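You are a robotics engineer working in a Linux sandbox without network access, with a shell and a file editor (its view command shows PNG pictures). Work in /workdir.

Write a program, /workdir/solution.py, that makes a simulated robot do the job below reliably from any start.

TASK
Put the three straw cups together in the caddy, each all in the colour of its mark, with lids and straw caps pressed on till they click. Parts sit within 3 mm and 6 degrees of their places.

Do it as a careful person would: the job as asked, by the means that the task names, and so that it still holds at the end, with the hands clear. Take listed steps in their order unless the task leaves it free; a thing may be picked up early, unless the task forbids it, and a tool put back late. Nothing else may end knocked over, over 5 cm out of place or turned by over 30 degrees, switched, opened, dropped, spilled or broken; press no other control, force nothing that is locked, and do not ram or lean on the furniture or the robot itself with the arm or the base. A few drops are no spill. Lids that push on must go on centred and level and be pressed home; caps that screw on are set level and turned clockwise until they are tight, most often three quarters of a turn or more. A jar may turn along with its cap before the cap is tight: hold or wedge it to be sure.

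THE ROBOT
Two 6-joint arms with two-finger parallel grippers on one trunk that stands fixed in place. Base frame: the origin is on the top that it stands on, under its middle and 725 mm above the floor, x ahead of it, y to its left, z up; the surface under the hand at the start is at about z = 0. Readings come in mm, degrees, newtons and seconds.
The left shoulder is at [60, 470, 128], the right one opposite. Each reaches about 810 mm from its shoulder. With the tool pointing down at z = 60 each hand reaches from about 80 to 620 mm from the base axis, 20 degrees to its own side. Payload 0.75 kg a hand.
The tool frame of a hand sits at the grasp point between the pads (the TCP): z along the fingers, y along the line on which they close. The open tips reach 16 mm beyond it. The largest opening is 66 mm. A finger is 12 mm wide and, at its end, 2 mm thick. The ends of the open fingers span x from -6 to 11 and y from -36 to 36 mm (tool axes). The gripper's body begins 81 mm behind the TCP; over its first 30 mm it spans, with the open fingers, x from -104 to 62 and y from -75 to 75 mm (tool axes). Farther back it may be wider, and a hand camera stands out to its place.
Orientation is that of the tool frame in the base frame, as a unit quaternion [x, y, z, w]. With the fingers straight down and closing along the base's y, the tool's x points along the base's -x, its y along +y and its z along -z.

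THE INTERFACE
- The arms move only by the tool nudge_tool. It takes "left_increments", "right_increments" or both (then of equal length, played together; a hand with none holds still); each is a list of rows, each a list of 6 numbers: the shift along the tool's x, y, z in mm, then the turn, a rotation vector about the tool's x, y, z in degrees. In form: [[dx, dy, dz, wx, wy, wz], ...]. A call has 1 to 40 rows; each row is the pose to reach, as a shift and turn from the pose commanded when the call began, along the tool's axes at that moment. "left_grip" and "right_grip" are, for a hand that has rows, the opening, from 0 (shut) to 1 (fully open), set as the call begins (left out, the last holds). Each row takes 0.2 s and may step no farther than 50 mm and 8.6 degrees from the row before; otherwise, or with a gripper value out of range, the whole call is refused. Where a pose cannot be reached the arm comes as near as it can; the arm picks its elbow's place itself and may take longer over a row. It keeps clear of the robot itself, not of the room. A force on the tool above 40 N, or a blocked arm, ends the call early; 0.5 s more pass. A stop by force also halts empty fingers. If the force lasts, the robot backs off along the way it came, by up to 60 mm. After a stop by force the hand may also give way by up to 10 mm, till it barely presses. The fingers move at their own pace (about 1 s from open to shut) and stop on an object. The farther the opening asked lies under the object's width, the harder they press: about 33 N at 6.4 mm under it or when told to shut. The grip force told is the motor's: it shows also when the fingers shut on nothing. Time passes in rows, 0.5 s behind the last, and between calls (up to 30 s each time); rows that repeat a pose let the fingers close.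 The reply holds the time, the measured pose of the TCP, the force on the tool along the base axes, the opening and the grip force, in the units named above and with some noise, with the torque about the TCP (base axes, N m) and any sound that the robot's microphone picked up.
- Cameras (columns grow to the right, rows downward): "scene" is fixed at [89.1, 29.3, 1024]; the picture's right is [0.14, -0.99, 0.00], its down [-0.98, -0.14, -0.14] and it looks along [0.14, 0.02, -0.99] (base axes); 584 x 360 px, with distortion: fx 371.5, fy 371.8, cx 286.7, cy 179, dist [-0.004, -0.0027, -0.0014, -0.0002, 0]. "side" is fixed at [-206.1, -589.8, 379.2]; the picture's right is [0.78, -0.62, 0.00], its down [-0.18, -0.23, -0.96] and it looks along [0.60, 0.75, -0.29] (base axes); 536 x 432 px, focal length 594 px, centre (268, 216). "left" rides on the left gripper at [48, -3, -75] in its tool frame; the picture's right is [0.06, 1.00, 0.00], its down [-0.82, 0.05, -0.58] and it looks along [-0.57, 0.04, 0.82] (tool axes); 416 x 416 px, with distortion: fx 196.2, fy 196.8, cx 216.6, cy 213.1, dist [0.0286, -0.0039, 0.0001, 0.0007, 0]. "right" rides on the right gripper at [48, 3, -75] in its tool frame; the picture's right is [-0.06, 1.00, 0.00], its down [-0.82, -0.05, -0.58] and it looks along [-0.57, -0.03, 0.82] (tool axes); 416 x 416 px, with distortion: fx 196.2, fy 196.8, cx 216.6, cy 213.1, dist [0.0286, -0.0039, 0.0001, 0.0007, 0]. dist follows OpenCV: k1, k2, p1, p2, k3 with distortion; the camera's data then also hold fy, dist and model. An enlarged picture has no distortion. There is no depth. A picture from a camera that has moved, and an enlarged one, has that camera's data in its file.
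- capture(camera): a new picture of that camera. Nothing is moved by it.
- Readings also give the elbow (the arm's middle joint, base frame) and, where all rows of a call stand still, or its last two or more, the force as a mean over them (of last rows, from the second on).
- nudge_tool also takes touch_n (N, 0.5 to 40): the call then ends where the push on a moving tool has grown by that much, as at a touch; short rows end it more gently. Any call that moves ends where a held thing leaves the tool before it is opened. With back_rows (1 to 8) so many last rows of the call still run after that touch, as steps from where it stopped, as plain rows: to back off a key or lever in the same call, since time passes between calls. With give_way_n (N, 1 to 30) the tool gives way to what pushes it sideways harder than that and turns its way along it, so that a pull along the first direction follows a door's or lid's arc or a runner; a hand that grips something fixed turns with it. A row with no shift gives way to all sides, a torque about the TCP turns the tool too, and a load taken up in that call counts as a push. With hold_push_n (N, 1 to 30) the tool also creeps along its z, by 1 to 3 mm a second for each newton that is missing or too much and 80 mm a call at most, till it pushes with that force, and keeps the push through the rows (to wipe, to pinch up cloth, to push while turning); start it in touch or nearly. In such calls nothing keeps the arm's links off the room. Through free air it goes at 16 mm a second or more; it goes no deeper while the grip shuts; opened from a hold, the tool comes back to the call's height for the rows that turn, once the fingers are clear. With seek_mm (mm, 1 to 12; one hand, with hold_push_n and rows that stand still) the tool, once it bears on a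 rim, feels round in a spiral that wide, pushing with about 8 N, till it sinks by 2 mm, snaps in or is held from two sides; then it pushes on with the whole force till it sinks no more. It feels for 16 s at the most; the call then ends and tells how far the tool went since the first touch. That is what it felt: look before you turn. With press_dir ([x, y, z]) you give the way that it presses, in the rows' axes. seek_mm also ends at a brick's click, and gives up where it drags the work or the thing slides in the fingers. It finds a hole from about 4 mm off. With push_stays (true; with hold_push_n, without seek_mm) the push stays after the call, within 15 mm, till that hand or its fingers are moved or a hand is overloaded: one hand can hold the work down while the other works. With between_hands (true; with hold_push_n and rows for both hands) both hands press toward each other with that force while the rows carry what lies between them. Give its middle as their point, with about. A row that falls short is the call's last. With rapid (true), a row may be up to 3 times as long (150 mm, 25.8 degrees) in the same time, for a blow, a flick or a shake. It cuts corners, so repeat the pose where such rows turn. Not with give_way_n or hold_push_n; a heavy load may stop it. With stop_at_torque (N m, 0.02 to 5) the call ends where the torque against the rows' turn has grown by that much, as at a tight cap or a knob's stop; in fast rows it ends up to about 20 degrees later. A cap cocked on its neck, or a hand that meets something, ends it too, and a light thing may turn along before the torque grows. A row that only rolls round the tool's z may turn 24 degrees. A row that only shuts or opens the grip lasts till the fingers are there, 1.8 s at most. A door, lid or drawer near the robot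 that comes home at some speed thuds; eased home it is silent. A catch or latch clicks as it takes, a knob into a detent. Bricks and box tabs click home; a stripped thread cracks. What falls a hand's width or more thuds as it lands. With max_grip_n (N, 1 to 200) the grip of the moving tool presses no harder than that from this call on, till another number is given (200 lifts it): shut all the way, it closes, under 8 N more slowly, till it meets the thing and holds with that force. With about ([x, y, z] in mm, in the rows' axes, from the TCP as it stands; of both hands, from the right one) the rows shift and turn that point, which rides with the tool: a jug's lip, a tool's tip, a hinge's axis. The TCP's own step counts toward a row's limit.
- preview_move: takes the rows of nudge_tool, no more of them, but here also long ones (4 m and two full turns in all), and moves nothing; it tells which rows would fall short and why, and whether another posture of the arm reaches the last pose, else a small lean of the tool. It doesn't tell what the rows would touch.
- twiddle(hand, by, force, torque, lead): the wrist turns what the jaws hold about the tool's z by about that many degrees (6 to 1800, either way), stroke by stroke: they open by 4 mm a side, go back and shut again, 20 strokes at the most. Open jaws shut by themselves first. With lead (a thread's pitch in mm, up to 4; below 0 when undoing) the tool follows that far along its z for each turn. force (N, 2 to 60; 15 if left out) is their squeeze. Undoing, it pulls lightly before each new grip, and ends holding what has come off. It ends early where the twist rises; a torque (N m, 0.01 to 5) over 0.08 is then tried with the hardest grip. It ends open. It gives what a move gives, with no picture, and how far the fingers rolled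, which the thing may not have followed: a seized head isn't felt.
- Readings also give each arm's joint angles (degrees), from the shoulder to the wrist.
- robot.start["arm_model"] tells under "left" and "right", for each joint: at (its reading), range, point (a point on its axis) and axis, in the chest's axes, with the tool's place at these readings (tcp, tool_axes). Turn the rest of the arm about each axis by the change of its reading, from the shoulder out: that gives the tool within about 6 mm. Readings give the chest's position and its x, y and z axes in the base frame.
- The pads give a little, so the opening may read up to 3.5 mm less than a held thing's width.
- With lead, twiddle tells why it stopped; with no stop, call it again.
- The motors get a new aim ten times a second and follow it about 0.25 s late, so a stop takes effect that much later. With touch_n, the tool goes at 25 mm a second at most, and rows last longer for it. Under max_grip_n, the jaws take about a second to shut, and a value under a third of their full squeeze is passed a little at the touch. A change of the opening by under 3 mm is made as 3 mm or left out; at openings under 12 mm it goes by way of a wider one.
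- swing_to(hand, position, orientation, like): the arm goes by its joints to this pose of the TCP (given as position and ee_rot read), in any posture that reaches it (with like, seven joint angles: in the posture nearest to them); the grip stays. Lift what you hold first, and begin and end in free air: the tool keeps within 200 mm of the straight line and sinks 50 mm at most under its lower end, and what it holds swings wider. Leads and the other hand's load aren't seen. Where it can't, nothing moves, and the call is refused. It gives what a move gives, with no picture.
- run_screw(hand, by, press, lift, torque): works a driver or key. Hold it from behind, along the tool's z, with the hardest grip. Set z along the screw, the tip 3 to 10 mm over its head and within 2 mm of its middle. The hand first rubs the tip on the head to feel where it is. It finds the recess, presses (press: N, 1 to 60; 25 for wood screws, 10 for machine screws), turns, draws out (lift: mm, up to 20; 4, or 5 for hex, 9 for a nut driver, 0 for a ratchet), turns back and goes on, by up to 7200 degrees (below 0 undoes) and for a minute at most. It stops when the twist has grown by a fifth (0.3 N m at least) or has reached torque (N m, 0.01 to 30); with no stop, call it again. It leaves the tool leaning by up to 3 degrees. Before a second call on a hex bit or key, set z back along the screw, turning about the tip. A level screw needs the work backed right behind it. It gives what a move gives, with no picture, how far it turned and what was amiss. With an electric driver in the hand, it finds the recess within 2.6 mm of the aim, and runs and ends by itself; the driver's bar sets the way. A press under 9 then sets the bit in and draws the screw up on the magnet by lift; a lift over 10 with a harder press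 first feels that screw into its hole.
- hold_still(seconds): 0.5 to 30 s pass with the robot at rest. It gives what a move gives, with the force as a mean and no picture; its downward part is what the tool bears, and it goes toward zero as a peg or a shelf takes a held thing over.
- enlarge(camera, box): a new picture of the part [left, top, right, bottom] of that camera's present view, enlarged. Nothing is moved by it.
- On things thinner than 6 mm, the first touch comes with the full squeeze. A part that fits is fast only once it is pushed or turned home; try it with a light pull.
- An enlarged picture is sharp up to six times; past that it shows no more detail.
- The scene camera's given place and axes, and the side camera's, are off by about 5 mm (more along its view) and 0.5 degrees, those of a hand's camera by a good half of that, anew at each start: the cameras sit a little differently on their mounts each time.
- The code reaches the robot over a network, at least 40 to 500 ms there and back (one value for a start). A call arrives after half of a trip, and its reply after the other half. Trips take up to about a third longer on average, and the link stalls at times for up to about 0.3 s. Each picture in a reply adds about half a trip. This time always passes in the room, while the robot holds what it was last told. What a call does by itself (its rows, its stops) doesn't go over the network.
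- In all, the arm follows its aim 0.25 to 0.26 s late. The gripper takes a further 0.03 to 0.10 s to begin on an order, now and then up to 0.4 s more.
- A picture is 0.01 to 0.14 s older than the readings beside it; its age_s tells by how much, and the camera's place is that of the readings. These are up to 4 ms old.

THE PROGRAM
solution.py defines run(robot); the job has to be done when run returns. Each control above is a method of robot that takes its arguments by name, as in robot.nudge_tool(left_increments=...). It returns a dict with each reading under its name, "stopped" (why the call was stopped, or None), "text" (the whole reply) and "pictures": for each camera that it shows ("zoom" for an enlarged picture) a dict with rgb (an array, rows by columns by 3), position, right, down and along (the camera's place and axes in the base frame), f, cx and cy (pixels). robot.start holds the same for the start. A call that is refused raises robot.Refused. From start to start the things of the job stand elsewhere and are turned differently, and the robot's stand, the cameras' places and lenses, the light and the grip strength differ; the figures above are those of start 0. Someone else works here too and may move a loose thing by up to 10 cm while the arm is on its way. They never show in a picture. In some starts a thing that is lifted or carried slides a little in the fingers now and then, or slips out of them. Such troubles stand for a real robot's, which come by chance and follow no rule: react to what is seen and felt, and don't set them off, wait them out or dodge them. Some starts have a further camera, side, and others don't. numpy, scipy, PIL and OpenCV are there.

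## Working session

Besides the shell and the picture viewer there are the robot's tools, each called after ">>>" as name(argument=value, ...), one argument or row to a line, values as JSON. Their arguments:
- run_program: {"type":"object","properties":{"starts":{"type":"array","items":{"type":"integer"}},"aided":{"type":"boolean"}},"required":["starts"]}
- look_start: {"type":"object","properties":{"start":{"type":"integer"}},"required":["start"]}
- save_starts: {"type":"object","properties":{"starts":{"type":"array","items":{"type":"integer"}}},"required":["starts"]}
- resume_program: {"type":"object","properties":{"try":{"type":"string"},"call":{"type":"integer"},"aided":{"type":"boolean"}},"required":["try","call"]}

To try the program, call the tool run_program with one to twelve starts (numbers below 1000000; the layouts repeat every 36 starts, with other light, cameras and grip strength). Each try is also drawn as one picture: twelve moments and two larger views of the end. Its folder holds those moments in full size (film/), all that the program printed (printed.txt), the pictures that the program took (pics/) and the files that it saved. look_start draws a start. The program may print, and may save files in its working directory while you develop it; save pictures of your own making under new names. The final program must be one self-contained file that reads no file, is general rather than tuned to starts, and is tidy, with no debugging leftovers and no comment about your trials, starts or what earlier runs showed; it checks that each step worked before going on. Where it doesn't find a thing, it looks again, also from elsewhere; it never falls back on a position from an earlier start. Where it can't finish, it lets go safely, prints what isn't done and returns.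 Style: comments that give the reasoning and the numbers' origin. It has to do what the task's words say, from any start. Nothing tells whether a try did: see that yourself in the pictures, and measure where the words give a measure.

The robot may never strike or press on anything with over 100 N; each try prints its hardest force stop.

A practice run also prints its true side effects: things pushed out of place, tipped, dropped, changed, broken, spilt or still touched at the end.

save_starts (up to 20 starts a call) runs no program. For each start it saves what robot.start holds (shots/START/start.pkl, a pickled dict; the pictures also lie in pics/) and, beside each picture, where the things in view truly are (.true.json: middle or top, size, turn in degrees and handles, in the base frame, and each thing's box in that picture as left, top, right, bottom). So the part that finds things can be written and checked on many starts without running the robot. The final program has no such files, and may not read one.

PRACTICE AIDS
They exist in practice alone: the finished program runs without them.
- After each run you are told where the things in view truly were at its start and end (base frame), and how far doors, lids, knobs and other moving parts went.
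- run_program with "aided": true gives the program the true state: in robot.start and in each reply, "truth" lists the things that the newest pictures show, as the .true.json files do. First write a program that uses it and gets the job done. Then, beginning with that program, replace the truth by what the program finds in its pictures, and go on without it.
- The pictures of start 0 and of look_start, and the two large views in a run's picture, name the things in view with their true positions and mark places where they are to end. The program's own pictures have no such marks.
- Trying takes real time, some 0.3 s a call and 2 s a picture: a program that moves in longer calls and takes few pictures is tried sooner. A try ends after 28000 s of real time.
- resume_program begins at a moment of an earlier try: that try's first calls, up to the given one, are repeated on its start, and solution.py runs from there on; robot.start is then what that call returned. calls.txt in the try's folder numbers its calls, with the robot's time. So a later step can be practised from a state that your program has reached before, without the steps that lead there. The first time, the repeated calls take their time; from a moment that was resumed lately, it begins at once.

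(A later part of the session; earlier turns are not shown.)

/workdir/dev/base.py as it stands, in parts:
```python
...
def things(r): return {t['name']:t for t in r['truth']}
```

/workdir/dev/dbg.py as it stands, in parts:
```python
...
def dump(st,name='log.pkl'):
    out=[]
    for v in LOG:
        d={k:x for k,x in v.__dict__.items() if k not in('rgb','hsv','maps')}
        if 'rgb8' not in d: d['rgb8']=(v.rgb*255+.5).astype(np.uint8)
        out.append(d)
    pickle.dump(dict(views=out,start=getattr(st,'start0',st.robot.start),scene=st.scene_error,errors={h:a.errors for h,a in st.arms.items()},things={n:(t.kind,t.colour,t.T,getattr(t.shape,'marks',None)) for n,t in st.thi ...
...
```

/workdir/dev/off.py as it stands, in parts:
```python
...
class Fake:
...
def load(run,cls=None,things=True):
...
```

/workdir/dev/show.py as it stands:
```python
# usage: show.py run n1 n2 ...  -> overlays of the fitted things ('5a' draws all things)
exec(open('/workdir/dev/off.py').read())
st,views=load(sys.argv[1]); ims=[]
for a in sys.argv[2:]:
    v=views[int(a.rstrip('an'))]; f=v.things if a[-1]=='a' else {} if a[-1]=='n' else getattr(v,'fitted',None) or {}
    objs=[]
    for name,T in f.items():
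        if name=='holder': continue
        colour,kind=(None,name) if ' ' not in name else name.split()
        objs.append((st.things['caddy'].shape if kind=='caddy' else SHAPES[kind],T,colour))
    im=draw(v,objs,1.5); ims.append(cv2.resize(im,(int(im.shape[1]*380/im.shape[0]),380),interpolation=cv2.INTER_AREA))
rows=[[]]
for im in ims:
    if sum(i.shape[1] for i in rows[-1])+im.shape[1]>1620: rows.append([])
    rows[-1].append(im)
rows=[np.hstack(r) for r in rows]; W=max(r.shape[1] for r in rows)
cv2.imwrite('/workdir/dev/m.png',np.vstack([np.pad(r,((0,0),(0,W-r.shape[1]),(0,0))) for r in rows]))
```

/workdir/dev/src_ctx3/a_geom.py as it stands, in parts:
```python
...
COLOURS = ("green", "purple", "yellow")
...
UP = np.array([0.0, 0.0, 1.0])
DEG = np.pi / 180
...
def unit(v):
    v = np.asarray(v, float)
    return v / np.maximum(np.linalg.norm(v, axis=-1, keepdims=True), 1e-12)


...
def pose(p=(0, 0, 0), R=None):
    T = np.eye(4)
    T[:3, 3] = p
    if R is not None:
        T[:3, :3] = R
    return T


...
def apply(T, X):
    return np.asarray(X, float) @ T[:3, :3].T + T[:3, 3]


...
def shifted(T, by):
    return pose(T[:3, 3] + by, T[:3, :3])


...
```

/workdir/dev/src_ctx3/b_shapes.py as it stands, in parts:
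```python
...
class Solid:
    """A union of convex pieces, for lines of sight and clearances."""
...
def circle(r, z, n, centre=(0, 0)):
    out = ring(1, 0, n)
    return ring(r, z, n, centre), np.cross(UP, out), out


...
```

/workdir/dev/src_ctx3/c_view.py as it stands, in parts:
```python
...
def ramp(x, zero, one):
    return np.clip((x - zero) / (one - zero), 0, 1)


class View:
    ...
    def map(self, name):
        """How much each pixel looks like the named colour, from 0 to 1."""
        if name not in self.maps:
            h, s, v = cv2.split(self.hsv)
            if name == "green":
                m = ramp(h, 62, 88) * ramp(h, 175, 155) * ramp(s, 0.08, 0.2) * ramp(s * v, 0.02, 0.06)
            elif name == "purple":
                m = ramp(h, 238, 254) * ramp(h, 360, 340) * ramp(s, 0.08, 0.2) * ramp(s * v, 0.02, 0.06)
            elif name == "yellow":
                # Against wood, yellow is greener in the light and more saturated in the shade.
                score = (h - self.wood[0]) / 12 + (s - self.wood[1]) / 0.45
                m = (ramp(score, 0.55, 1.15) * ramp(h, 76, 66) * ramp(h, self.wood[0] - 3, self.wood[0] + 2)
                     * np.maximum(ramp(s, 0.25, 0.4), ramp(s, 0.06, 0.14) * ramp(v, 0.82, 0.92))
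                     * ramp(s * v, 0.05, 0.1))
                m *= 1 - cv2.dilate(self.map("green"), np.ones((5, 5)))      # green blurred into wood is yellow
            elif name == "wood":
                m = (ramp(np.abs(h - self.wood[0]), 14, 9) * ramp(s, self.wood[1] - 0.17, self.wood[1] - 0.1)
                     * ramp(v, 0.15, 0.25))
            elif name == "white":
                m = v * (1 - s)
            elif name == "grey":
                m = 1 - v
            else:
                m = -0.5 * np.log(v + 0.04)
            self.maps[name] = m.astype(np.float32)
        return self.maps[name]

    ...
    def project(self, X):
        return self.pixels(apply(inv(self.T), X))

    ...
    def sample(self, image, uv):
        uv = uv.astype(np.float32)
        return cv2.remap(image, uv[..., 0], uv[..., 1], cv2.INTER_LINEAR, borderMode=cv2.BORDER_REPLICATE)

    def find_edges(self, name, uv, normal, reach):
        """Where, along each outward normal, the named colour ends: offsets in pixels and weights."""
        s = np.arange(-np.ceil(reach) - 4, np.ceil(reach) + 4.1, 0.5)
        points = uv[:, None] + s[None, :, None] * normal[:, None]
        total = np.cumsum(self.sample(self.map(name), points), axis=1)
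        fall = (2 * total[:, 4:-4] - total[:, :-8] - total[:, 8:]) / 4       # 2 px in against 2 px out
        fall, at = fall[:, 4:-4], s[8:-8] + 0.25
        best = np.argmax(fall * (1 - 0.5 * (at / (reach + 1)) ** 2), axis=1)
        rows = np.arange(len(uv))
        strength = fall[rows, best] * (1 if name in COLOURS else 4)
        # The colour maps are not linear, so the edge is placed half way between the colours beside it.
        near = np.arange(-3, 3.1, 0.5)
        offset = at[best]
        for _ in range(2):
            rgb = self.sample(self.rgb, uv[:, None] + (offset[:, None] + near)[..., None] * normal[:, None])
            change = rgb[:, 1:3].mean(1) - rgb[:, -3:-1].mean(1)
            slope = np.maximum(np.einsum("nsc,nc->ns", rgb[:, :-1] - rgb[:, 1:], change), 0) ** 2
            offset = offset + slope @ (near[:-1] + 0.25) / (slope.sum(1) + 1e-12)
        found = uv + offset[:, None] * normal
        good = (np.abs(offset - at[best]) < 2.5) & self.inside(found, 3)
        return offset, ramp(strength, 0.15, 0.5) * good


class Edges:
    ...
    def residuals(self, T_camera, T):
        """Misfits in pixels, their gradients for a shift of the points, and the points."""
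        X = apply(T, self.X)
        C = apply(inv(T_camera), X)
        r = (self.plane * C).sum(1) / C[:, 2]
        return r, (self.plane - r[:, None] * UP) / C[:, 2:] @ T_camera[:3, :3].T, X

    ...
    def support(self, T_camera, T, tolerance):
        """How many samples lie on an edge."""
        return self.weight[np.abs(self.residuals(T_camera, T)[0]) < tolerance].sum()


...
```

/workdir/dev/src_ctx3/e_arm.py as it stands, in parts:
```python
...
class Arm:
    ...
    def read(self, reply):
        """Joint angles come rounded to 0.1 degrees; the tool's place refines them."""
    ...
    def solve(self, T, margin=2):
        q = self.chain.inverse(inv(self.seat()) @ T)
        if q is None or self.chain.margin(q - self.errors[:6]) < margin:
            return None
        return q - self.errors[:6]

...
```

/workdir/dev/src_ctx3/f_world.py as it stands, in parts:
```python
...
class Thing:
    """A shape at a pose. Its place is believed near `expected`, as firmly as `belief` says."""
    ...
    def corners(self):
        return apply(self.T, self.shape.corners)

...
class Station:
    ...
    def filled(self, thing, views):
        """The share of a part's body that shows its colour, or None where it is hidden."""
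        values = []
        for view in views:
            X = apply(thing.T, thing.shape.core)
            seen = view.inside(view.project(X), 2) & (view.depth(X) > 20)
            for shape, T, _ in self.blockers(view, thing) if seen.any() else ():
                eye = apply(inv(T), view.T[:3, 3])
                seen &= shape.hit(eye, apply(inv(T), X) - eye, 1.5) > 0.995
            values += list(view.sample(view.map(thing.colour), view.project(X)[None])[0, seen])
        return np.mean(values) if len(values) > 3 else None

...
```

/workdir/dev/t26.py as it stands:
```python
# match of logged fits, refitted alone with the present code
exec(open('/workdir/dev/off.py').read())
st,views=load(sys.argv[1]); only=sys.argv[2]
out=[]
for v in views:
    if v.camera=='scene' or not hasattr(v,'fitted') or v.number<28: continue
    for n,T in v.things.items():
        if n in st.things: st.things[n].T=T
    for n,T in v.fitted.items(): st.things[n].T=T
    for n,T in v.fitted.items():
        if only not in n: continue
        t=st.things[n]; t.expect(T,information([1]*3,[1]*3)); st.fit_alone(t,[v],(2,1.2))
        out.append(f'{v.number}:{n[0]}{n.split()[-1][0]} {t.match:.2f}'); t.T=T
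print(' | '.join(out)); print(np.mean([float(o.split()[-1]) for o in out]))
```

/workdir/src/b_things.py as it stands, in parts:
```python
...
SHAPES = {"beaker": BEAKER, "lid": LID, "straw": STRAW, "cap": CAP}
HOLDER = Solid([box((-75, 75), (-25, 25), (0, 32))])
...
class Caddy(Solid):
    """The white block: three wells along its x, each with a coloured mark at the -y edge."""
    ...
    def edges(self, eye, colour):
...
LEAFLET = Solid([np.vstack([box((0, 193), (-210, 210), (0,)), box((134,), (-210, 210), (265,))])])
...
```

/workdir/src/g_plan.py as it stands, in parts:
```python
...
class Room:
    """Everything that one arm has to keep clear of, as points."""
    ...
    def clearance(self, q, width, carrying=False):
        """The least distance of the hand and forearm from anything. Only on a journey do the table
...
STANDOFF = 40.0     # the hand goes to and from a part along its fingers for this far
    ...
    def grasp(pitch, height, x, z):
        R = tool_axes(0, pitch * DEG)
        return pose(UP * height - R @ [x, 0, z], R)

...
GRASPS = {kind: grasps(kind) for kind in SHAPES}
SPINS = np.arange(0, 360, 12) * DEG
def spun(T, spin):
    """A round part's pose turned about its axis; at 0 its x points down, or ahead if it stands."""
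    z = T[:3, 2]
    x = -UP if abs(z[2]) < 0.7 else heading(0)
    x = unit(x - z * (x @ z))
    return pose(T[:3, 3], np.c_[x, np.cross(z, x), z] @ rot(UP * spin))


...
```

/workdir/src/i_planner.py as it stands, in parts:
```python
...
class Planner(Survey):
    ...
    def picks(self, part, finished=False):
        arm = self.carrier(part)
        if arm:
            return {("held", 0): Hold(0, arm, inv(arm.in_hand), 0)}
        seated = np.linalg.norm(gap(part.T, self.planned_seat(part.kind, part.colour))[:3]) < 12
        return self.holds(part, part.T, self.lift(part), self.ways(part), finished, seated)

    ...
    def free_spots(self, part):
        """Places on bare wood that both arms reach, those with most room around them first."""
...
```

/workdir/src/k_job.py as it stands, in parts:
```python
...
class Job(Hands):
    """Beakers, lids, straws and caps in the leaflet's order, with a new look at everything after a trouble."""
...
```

View /workdir/dev/m.png

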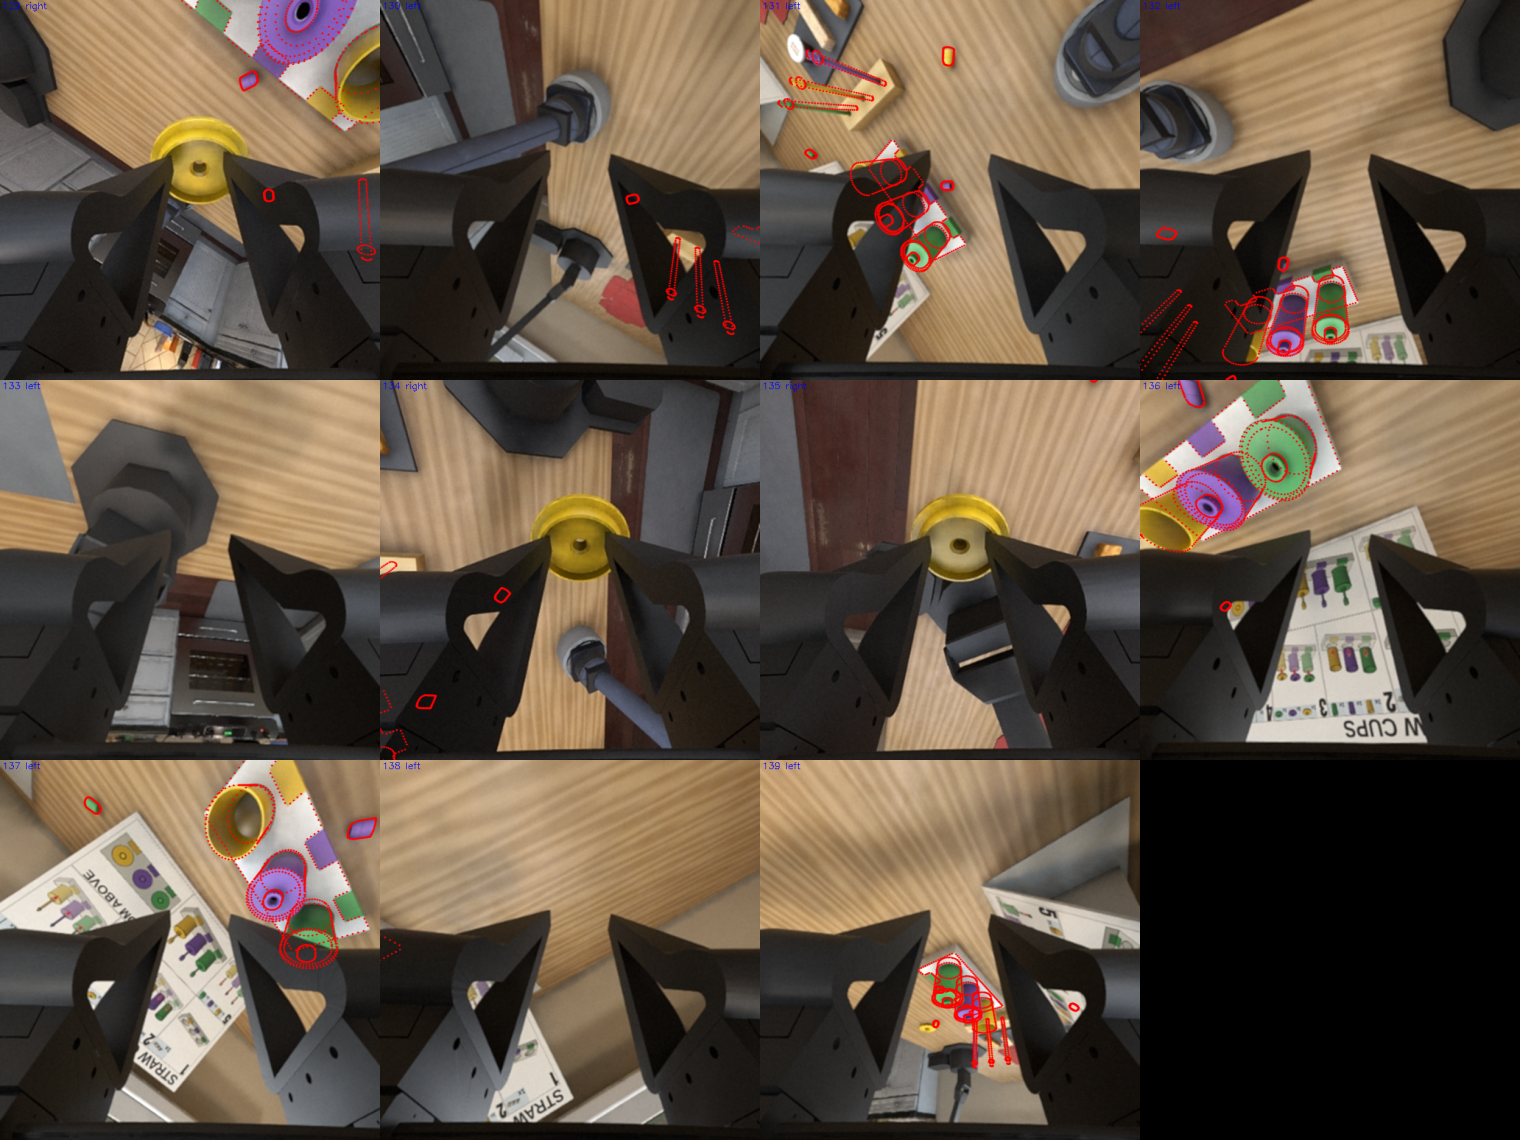

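```bash
cd /workdir && cat > dev/t27.py <<'EOF'
# colours just inside and outside fitted outlines in hand views
exec(open('/workdir/dev/off.py').read())
data={c:([],[]) for c in COLOURS}
for run in sys.argv[1:]:
    st,views=load(run)
    for v in views:
        if v.camera=='scene' or not hasattr(v,'fitted') or v.number<28: continue
        for n,T in {**v.things,**v.fitted}.items():
            if n in st.things: st.things[n].T=T
        for n,T in v.fitted.items():
            t=st.things.get(n)
            if t is None or not t.colour: continue
            e=st.edges(v,t,1.0)
            if not e or e.support(v.T,t.T,e.tolerance)<0.4*e.expected: continue
            e=st.edges(v,t,0); X=apply(T,e.X); uv=v.project(X); nrm=unit(e.plane[:,:2])
            for k,d in enumerate((-3,4)):
                hsv=v.sample(v.hsv,(uv+d*nrm)[None])[0]; m=v.sample(v.map(t.colour),(uv+d*nrm)[None])[0]
                data[t.colour][k].append(np.c_[hsv,m,np.full(len(m),v.wood[0]),np.full(len(m),v.wood[1])])
    del views
pickle.dump({c:[np.vstack(x) for x in d] for c,d in data.items()},open('/workdir/dev/edgecol.pkl','wb'))
ims=[]
for c,(hs) in zip(COLOURS,((0,200),(180,400),(10,80))):
    im=np.full((500,520,3),255,np.uint8)
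    for k in (1,0):
        D=np.vstack(data[c][k]); h=D[:,0].copy()
        if c=='yellow': h=h-D[:,4]+33
        if c=='purple': h=np.where(h<100,h+360,h)
        for hh,s,v,m in zip(h,D[:,1],D[:,2],D[:,3]):
            if v>0.12: cv2.circle(im,(int((hh-hs[0])/(hs[1]-hs[0])*520),int(499-s*500)),1,(200,120,0) if k else (0,0,255) if m<0.4 else (0,180,0),-1)
        print(c,k,len(D),(D[:,3]<0.4).mean())
    for x in range(hs[0],hs[1],20 if c!='yellow' else 10): cv2.putText(im,str(x),(int((x-hs[0])/(hs[1]-hs[0])*520),12),0,.4,(0,0,0))
    for s in range(1,10): cv2.putText(im,str(s/10),(0,499-s*50),0,.4,(0,0,0))
    ims.append(im)
cv2.imwrite('/workdir/dev/m.png',np.hstack(ims))
EOF
python3 dev/t27.py 013 014_start1 014_start2 014_start7
```

```text
green 1 10445 0.9610339875538535
green 0 10445 0.0742939205361417
purple 1 11757 0.9625754869439482
purple 0 11757 0.053414986816364717
yellow 1 10867 0.9671482469862888
yellow 0 10867 0.09643875954725316
```

View /workdir/dev/m.png

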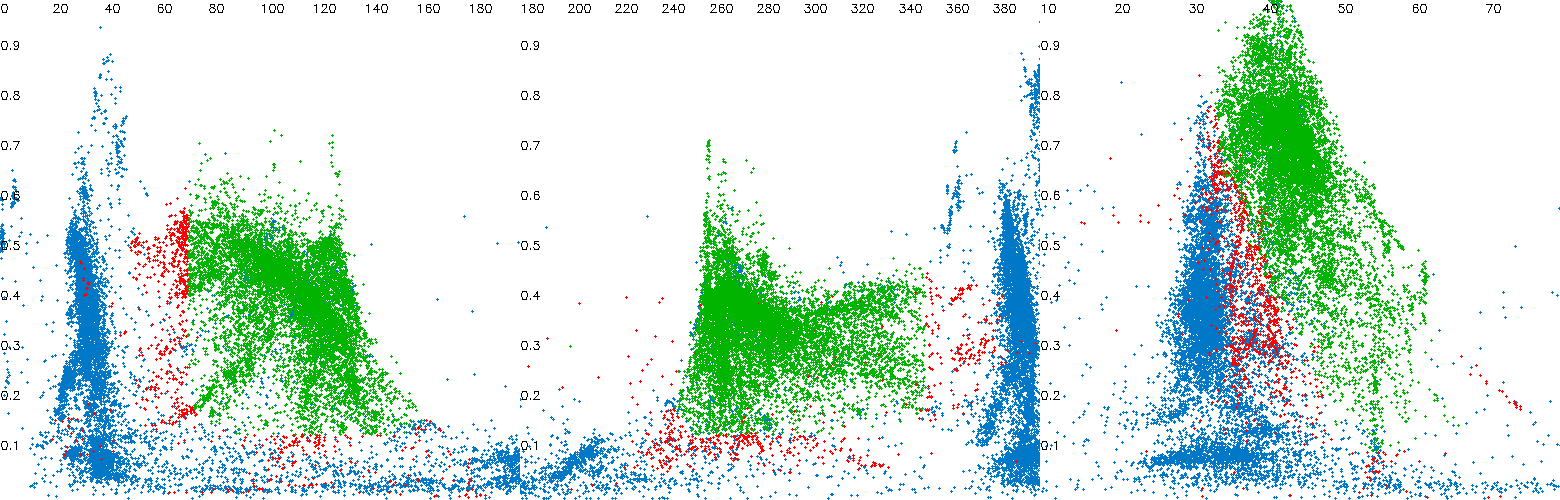

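```bash
cd /workdir && for r in 014_start1 014_start2; do for c in yellow green; do python3 dev/t26.py $r $c | tail -1; done; done
python3 - <<'EOF'
def sub(path, a, b, count=1):
    s=open(path).read()
    assert s.count(a)>=1, (path,a)
    open(path,'w').write(s.replace(a,b,count))
p='/workdir/src/c_view.py'
sub(p,'''        """How much each pixel looks like the named colour, from 0 to 1."""
        if name not in self.maps:
            h, s, v = cv2.split(self.hsv)
            if name == "green":
                m = ramp(h, 62, 88) * ramp(h, 175, 155) * ramp(s, 0.08, 0.2) * ramp(s * v, 0.02, 0.06)
''','''        """How much each pixel looks like the named colour, from 0 to 1. The glossy parts mirror wood and
        caddy at their rims; such tints count a little under half, enough for an edge but not a patch."""
        if name not in self.maps:
            h, s, v = cv2.split(self.hsv)
            if name == "green":
                m = np.maximum(ramp(h, 62, 88), 0.45 * ramp(h, self.wood[0] + 12, self.wood[0] + 22))
                m *= ramp(h, 175, 155) * ramp(s, 0.08, 0.2) * ramp(s * v, 0.02, 0.06)
''')
sub(p,'''                m *= 1 - cv2.dilate(self.map("green"), np.ones((5, 5)))      # green blurred into wood is yellow
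''','''                m = np.maximum(m, 0.45 * ramp(score, -0.45, 0.35) * ramp(h, self.wood[0], self.wood[0] + 4)
                               * ramp(h, 76, 66) * ramp(s, 0.14, 0.24) * ramp(s * v, 0.05, 0.1))
                m *= ramp(cv2.dilate(self.map("green"), np.ones((5, 5))), 1, 0.45)      # green blurred into wood
''')
sub('/workdir/src/f_world.py','''view.project(X)[None])[0, seen])''','''view.project(X)[None])[0, seen] > 0.5)''')
EOF
for r in 014_start1 014_start2; do for c in yellow green; do python3 dev/t26.py $r $c | tail -1; done; done; python3 dev/t26.py 014_start2 "yellow beaker"; python3 dev/t26.py 014_start1 "green beaker"; head -c 1500 dev/t24.py; grep -l "shots" dev/t*.py
```

```text
0.5975
0.6248351648351649
0.6560000000000001
0.6819999999999999
0.56
0.6141758241758243
0.6315999999999999
0.6786153846153847
44:yb 0.92 | 45:yb 0.89 | 46:yb 0.88 | 47:yb 0.46 | 61:yb 0.50 | 63:yb 0.40 | 65:yb 0.49 | 67:yb 0.39 | 81:yb 0.73 | 82:yb 0.80 | 96:yb 0.83 | 97:yb 0.65 | 98:yb 0.72 | 99:yb 0.69 | 101:yb 0.68 | 103:yb 0.80 | 141:yb 0.63 | 143:yb 0.54 | 144:yb 0.62 | 146:yb 0.48 | 147:yb 0.59 | 149:yb 0.47 | 150:yb 0.57 | 152:yb 0.47
0.6333333333333333
28:gb 0.71 | 29:gb 0.68 | 30:gb 0.57 | 31:gb 0.58 | 33:gb 0.55 | 35:gb 0.60 | 37:gb 0.73 | 131:gb 0.47 | 133:gb 0.69 | 134:gb 0.47 | 136:gb 0.56 | 152:gb 0.50 | 154:gb 0.55 | 155:gb 0.47 | 157:gb 0.46 | 167:gb 0.51 | 169:gb 0.59 | 170:gb 0.49 | 172:gb 0.45 | 173:gb 0.49 | 175:gb 0.51 | 176:gb 0.45 | 178:gb 0.48
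0.5460869565217391
src=open('/workdir/dev/t17.py').read(); exec(src[:src.index("if __name__")])
for s in range(int(sys.argv[1]),int(sys.argv[2])):
    st=layout(s,Job); t0=time.time(); out=[]
    for _ in range(30):
        try: step=st.next_step()
        except Trouble as e:
            out.append(f'[{e}]'); st.failures[st.at_hand.name]+=5; continue
        if not step: break
        p,plan=step
        out.append(f'{p.colour[0]}{p.kind[0].upper()}{plan.hold.arm.side[0]}{pitch(plan.hold)}:{plan.cost:.1f}'+('*' if plan.stopover is not None else ''))
        if plan.stopover is not None: p.T=plan.stopover
        else: p.T=st.planned_seat(p.kind,p.colour); p.done=True
    print(s,*out,round(time.time()-t0),flush=True)
dev/t14.py
dev/t15.py
dev/t17.py
dev/t6.py
dev/t8.py
dev/truth.py
```

```bash
cd /workdir && cp dev/src_ctx3/c_view.py src/c_view.py && cat > dev/samp.py <<'EOF'
# per-sample picture: green on edge, red no edge, blue edge elsewhere
exec(open('/workdir/dev/off.py').read())
ims=[]
for a in sys.argv[1:]:
    run,n,name=a.split(':'); st,views=load(run); v=views[int(n)]
    for k,T in {**v.things,**v.fitted}.items():
        if k in st.things: st.things[k].T=T
    t=st.things[name]; e0=st.edges(v,t,0); e=st.edges(v,t,1.2)
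    im=cv2.resize((v.rgb*255).astype(np.uint8)[...,::-1],None,fx=2,fy=2,interpolation=cv2.INTER_CUBIC).copy()
    r=e.residuals(v.T,t.T)[0]
    for X in e0.X:
        j=np.nonzero(np.abs(e.X-X).sum(1)<1e-6)[0]
        c=(0,0,255) if not len(j) else (255,0,0) if abs(r[j[0]])>e.tolerance else (0,255,0) if e.weight[j[0]]>0.6 else (0,255,255)
        cv2.circle(im,tuple(np.round((v.project(apply(t.T,X))+.5)*2).astype(int)),2,c,-1)
    m=cv2.cvtColor((v.map(t.colour)*255).astype(np.uint8),cv2.COLOR_GRAY2BGR)
    print(a,e.expected,e.support(v.T,t.T,e.tolerance),e.tolerance,e.reach)
    ims.append(np.vstack([cv2.resize(im,(540,540),interpolation=cv2.INTER_AREA),cv2.resize(m,(540,540))]))
cv2.imwrite('/workdir/dev/m.png',np.hstack(ims))
EOF
grep -n "ramp(h, 238" src/c_view.py; python3 dev/samp.py "014_start2:47:yellow beaker" "014_start1:131:green beaker" "014_start1:131:green lid"
```

```text
40:                m = ramp(h, 238, 254) * ramp(h, 360, 340) * ramp(s, 0.08, 0.2) * ramp(s * v, 0.02, 0.06)
014_start2:47:yellow beaker 82 31.20336116850376 1.7801027191961245 3.3603521801009983
014_start1:131:green beaker 38 20.357603900134563 1.9439923461528885 3.922259472524189
014_start1:131:green lid 9 9.0 2.4327580542671514 5.598027614630233
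```

View /workdir/dev/m.png

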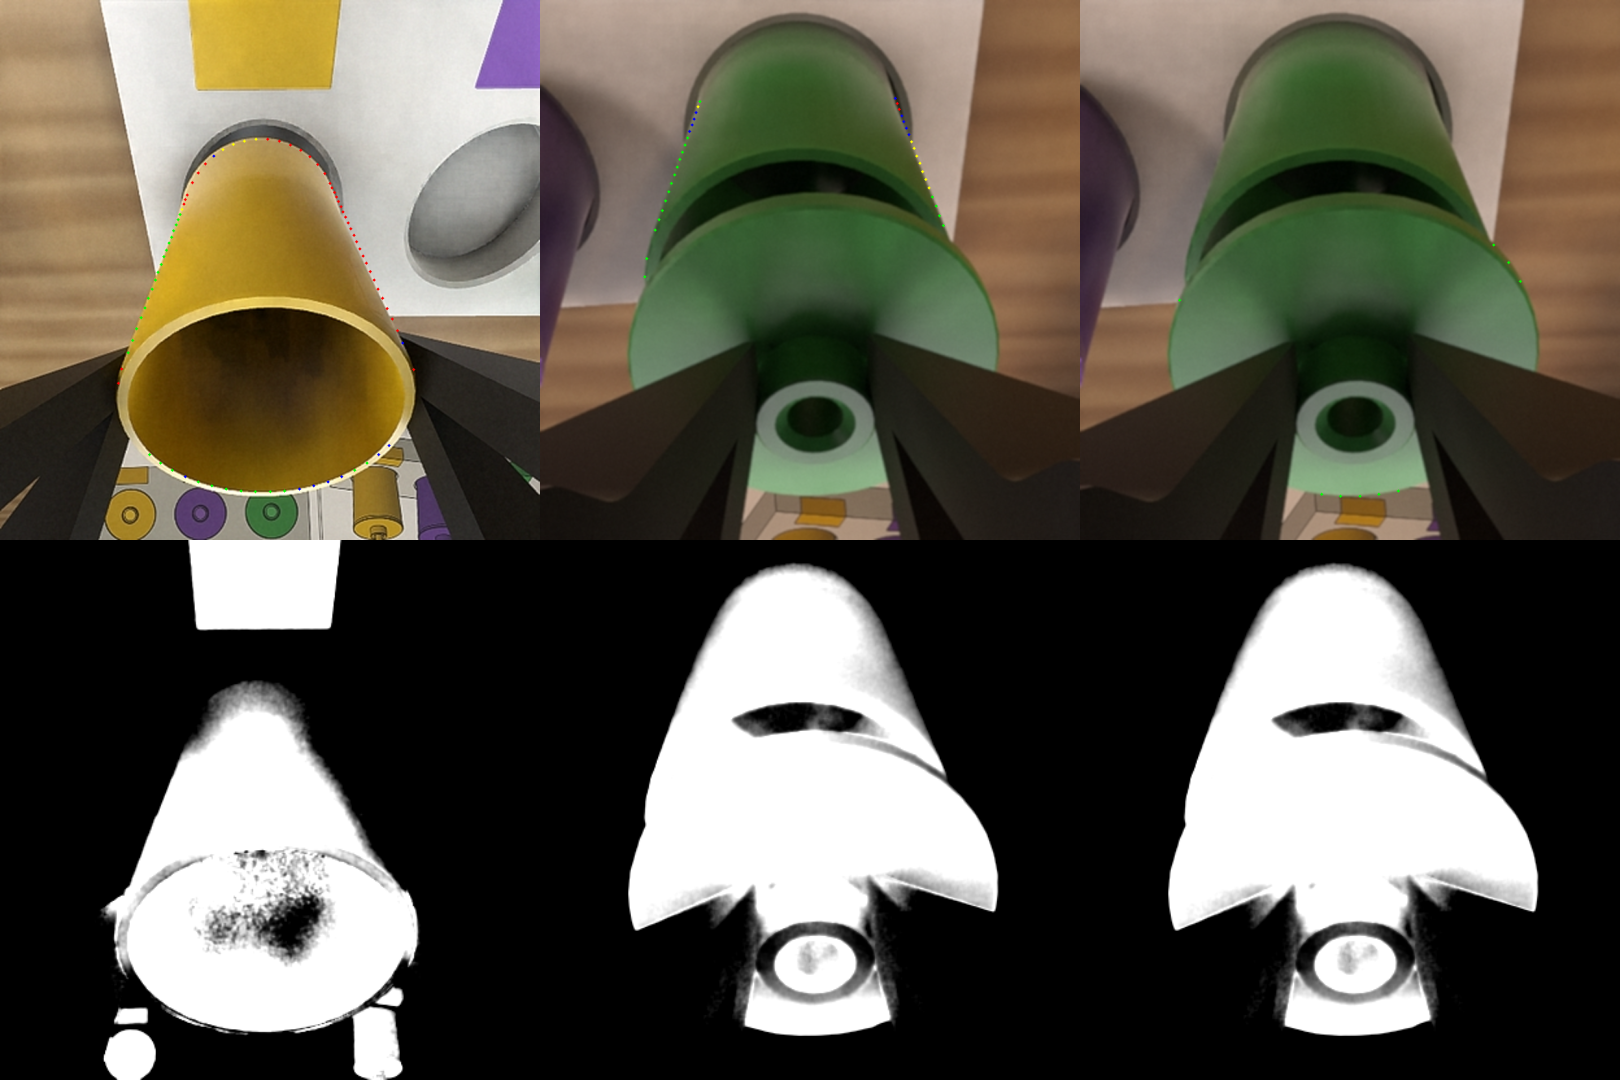

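```bash
cd /workdir && python3 - <<'EOF'
def sub(path, a, b, count=1):
    s=open(path).read()
    assert s.count(a)>=1, (path,a)
    open(path,'w').write(s.replace(a,b,count))
p='/workdir/src/c_view.py'
sub(p,'''        s = np.arange(-np.ceil(reach) - 4, np.ceil(reach) + 4.1, 0.5)
        points = uv[:, None] + s[None, :, None] * normal[:, None]
        total = np.cumsum(self.sample(self.map(name), points), axis=1)
        fall = (2 * total[:, 4:-4] - total[:, :-8] - total[:, 8:]) / 4       # 2 px in against 2 px out
        fall, at = fall[:, 4:-4], s[8:-8] + 0.25
''','''        s = np.arange(-np.ceil(reach) - 12, np.ceil(reach) + 12.1, 0.5)
        points, at = uv[:, None] + s[None, :, None] * normal[:, None], s[24:-25] + 0.25

        def means(image, *spans):
            """Over each span of pixels before and behind every place looked at."""
            total = np.cumsum(self.sample(image, points), axis=1)
            return [(total[:, 24 + 2 * b:len(s) - 25 + 2 * b] - total[:, 24 + 2 * a:len(s) - 25 + 2 * a]) / (2 * (b - a))
                    for a, b in spans]

        deep, inner, outer = means(self.map(name), (-12, 0), (-2, 0), (0, 2))
        fall = inner - outer
        if name in COLOURS:
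            # A glossy rim mirrors wood or caddy and loses its colour, but mostly keeps some contrast.
            contrast = np.linalg.norm(np.subtract(*means(self.rgb, (-2, 0), (0, 2))), axis=2)
            fall = np.maximum(fall, 0.5 * contrast / (contrast + 0.04) * ramp(contrast, 0.03, 0.07)
                              * ramp(deep - outer, 0.02, 0.2))
''')
EOF
for r in 014_start1 014_start2; do for c in yellow green purple; do python3 dev/t26.py $r $c | tail -1; done; done; python3 dev/t26.py 014_start2 "yellow beaker"; python3 dev/t26.py 014_start1 "green beaker"; sed -n 1,60p dev/t15.py
```

```text
0.6347727272727273
0.6734065934065934
0.7451428571428571
0.7041333333333334
0.6961538461538461
0.7298591549295774
44:yb 0.92 | 45:yb 0.89 | 46:yb 0.89 | 47:yb 0.53 | 61:yb 0.56 | 63:yb 0.47 | 65:yb 0.62 | 67:yb 0.47 | 81:yb 0.81 | 82:yb 0.89 | 96:yb 0.89 | 97:yb 0.78 | 98:yb 0.81 | 99:yb 0.82 | 101:yb 0.83 | 103:yb 0.88 | 141:yb 0.79 | 143:yb 0.75 | 144:yb 0.76 | 146:yb 0.62 | 147:yb 0.76 | 149:yb 0.61 | 150:yb 0.73 | 152:yb 0.64
0.7383333333333333
28:gb 0.68 | 29:gb 0.66 | 30:gb 0.61 | 31:gb 0.75 | 33:gb 0.75 | 35:gb 0.77 | 37:gb 0.82 | 131:gb 0.70 | 133:gb 0.75 | 134:gb 0.68 | 136:gb 0.62 | 152:gb 0.59 | 154:gb 0.63 | 155:gb 0.54 | 157:gb 0.60 | 167:gb 0.60 | 169:gb 0.73 | 170:gb 0.57 | 172:gb 0.61 | 173:gb 0.58 | 175:gb 0.69 | 176:gb 0.54 | 178:gb 0.64
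0.6569565217391304
exec(open('/workdir/dev/off.py').read())
ims=[]; res={}
for s in range(36):
    start=pickle.load(open(f'/workdir/shots/{s}/start.pkl','rb')); st=Survey(Fake(start))
    v=st.lens('scene')
    tr={t['name']:t for c in ('scene','left','right') for t in json.load(open(f'/workdir/shots/{s}/pics/000_{c}.true.json'))['things']}
    for n,t in tr.items():
        c=np.array(t['centre'],float); w=n.split()
        if n=='cup caddy': st.things['caddy']=Thing('caddy',None,Caddy(COLOURS),pose(c-[0,0,16],rot(UP*t['yaw']*DEG)))
        elif w[0] in COLOURS:
            k=w[-1]
            T=lying('cap',c,t['yaw']*DEG) if k=='cap' else pose(np.r_[c[:2],5 if k=='straw' else 0])
            st.things[w[0]+' '+k]=Thing(k,w[0],SHAPES[k],T)
    st.place_holder()
    t0=time.time(); L=st.find_leaflets([v]); st.fixtures+=L; C=st.find_clutter(v)
    l=tr.get('straw cup leaflet')
    print(s,[(T[:2,3].round(),round(np.arctan2(T[1,0],T[0,0])/DEG)) for _,T in L], l and (l['centre'][0]-96,l['centre'][1],l['yaw']+90), len(C), round(time.time()-t0,1))
    im=draw(v,[],1)
    for sh,T in L+C:
        X=apply(T,np.vstack(sh.clouds)); uv=v.project(X)
        cv2.polylines(im,[cv2.convexHull(uv.astype(np.int32))],True,(0,0,255),2)
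    ims.append(im)
    res[s]=({n:(t.kind,t.colour,t.T) for n,t in st.things.items()},[T for _,T in L],[sh.clouds for sh,_ in C],l)
pickle.dump(res,open('/workdir/dev/layouts.pkl','wb'))
grid(ims,6,h=205)
```

```bash
cd /workdir && cat >> dev/off.py <<'EOF'
def cp(path):
    d=pickle.load(open(glob.glob(path)[0],'rb')); st=Job(Fake(d['start'])); st.scene_error=d['scene']
    for n,(kind,colour,T,marks,done) in d['things'].items():
        st.things[n]=Thing(kind,colour,Caddy(marks) if kind=='caddy' else HOLDER if kind=='holder' else SHAPES[kind],T); st.things[n].done,st.things[n].clicked=done
    st.lost={n:Thing(k,c,HOLDER if k=='holder' else SHAPES[k],T) for n,(k,c,T) in d['lost'].items()}; st.holes=d['holes']
    for h,a in st.arms.items():
        a.errors,(a.aim,a.anchored,a.way,a.learned),held,a.in_hand=d['arms'][h]; a.held=held and st.things[held]
        if a.aim is not None: a.q=a.aim
    st.fixtures+=[(LEAFLET if c is None else Solid(c),T) for c,T in d['fix']]; st.unknown=cKDTree(d['unknown'])
    return st
def pitch(hold): return round(np.arctan2(hold.grasp[0,2],-hold.grasp[2,2])/DEG)
EOF
ls runs/014_start7/*.pkl | tr '\n' ' '; grep "leaflets\|green cap" runs/014_start7/dbg.txt | head -4; cat > dev/t28.py <<'EOF'
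exec(open('/workdir/dev/off.py').read())
st=cp('/workdir/runs/014_start7/cp_640.pkl')
cap=st.things['green cap']; print(cap.T, [ (T[:3,3], s is LEAFLET or s.corners[::2,:2]) for s,T in st.fixtures[3:]])
print({k:(round(h.cost,1),pitch(h)) for k,h in st.picks(cap).items()})
print(st.free_spots(cap))
arm=st.arms['right']; room=Room(st,arm,[cap],False)
for k,(c,g) in enumerate(GRASPS['cap']):
    out=[]
    for spin in SPINS:
        tool=spun(cap.T,spin)@g
        if tool[2,2]>0.2: continue
        qs=[arm.solve(w,3) for w in (tool, tool@pose(-STANDOFF*UP), shifted(tool,UP*35))]
        if any(q is None for q in qs): out.append(f'{spin/DEG:.0f}:x'); continue
        out.append(f'{spin/DEG:.0f}:'+'/'.join(f'{room.clearance(q,32):.0f}' for q in qs))
    print(k,*[o for o in out if o[-1]!='x'])
EOF
python3 dev/t28.py; python3 dev/show.py 014_start7 0n 27a
```

```text
runs/014_start7/cp_112.pkl runs/014_start7/cp_137.pkl runs/014_start7/cp_178.pkl runs/014_start7/cp_214.pkl runs/014_start7/cp_238.pkl runs/014_start7/cp_263.pkl runs/014_start7/cp_315.pkl runs/014_start7/cp_359.pkl runs/014_start7/cp_403.pkl runs/014_start7/cp_43.pkl runs/014_start7/cp_446.pkl runs/014_start7/cp_458.pkl runs/014_start7/cp_490.pkl runs/014_start7/cp_530.pkl runs/014_start7/cp_542.pkl runs/014_start7/cp_559.pkl runs/014_start7/cp_596.pkl runs/014_start7/cp_608.pkl runs/014_start7/cp_616.pkl runs/014_start7/cp_624.pkl runs/014_start7/cp_63.pkl runs/014_start7/cp_632.pkl runs/014_start7/cp_640.pkl runs/014_start7/cp_88.pkl runs/014_start7/log.pkl   found green cap 0.95 [ 570.21 -271.17    8.5 ] [-0.32  0.95 -0.  ]
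green cap      [ 573.87 -280.97    8.47] match 0.92 seen 504
leaflets [(array([510.,  -6.]), 0), (array([ 510., -546.]), -2), (array([0., 0.]), 0)]
    sight green cap 0.98 1.00 [-0.09 -0.38  0.  ]
[[   0.95    0.     -0.33  577.22]
 [   0.33   -0.01    0.95 -290.9 ]
 [  -0.     -1.     -0.01    8.48]
 [   0.      0.      0.      1.  ]] [(array([510.,  -6.,   0.]), True), (array([ 510., -546.,    0.]), True), (array([0., 0., 0.]), array([[ 215., -455.],
       [ 415., -455.],
       [ 415., -340.],
       [ 215., -340.]]))]
{}
[array([180.,  60.,   0.]), array([180., -90.,   0.]), array([180., 120.,   0.]), array([120., -90.,   0.]), array([120.,  90.,   0.]), array([ 150., -150.,    0.]), array([ 120., -210.,    0.]), array([ 150., -270.,    0.]), array([390., 270.,   0.]), array([ 180., -210.,    0.]), array([ 210., -270.,    0.]), array([360., 210.,   0.]), array([420., 210.,   0.])]
0 0:-3/-3/-3 324:-8/18/12 336:-7/11/4 348:-8/4/-2
1 0:-9/-5/-2 264:-80/-84/-45 276:-59/-55/-24 288:-40/-28/-5 300:-18/2/16 312:-10/15/19 324:-8/28/17 336:-5/9/11 348:-2/2/6
2 0:-14/-13/-11 264:-80/-84/-45 276:-60/-56/-25 288:-42/-31/-7 300:-22/-3/13 312:-10/22/21 324:-8/17/11 336:-5/6/-1 348:-5/-15/-8
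3 0:-12/-12/-4 264:-80/-84/-45 276:-59/-55/-24 288:-40/-28/-10 300:-19/-2/-5 324:-9/-6/-4 336:-6/-2/-4 348:-7/-11/-9
4 0:-30/-26/-26 264:-79/-83/-44 276:-60/-56/-25 288:-44/-33/-15 300:-26/-11/-9 324:-16/-15/-16 336:-15/-14/-15 348:-21/-16/-15
5 144:-8/24/15 156:-5/13/2 168:-18/-1/-7 180:-21/-19/-18
6 84:-80/-84/-45 96:-60/-57/-25 108:-42/-31/-7 120:-22/-3/13 144:-8/11/11 156:-5/1/-1 168:-5/-15/-8 180:-14/-13/-11
7 84:-80/-83/-45 96:-62/-59/-27 108:-47/-37/-12 120:-30/-14/5 144:-8/-5/-2 156:-15/-11/-7 168:-16/-16/-15 180:-16/-15/-16
8 60:-4/6/3 72:-9/6/-0 84:-11/-10/-15 96:-10/-11/-14
9
10
11 252:-88/-93/-53 264:-76/-78/-41 276:-67/-65/-32 288:-61/-56/-26 300:-53/-45/-18 312:-51/-41/-16 324:-56/-42/-21 336:-57/-42/-22 348:-56/-39/-21
12 0:-20/-10/-16 264:-78/-82/-43 276:-64/-61/-29 288:-52/-44/-17 300:-38/-24/-3 312:-22/-3/-1 324:-14/-10/-5 336:-15/-12/-14 348:-16/-14/-13
```

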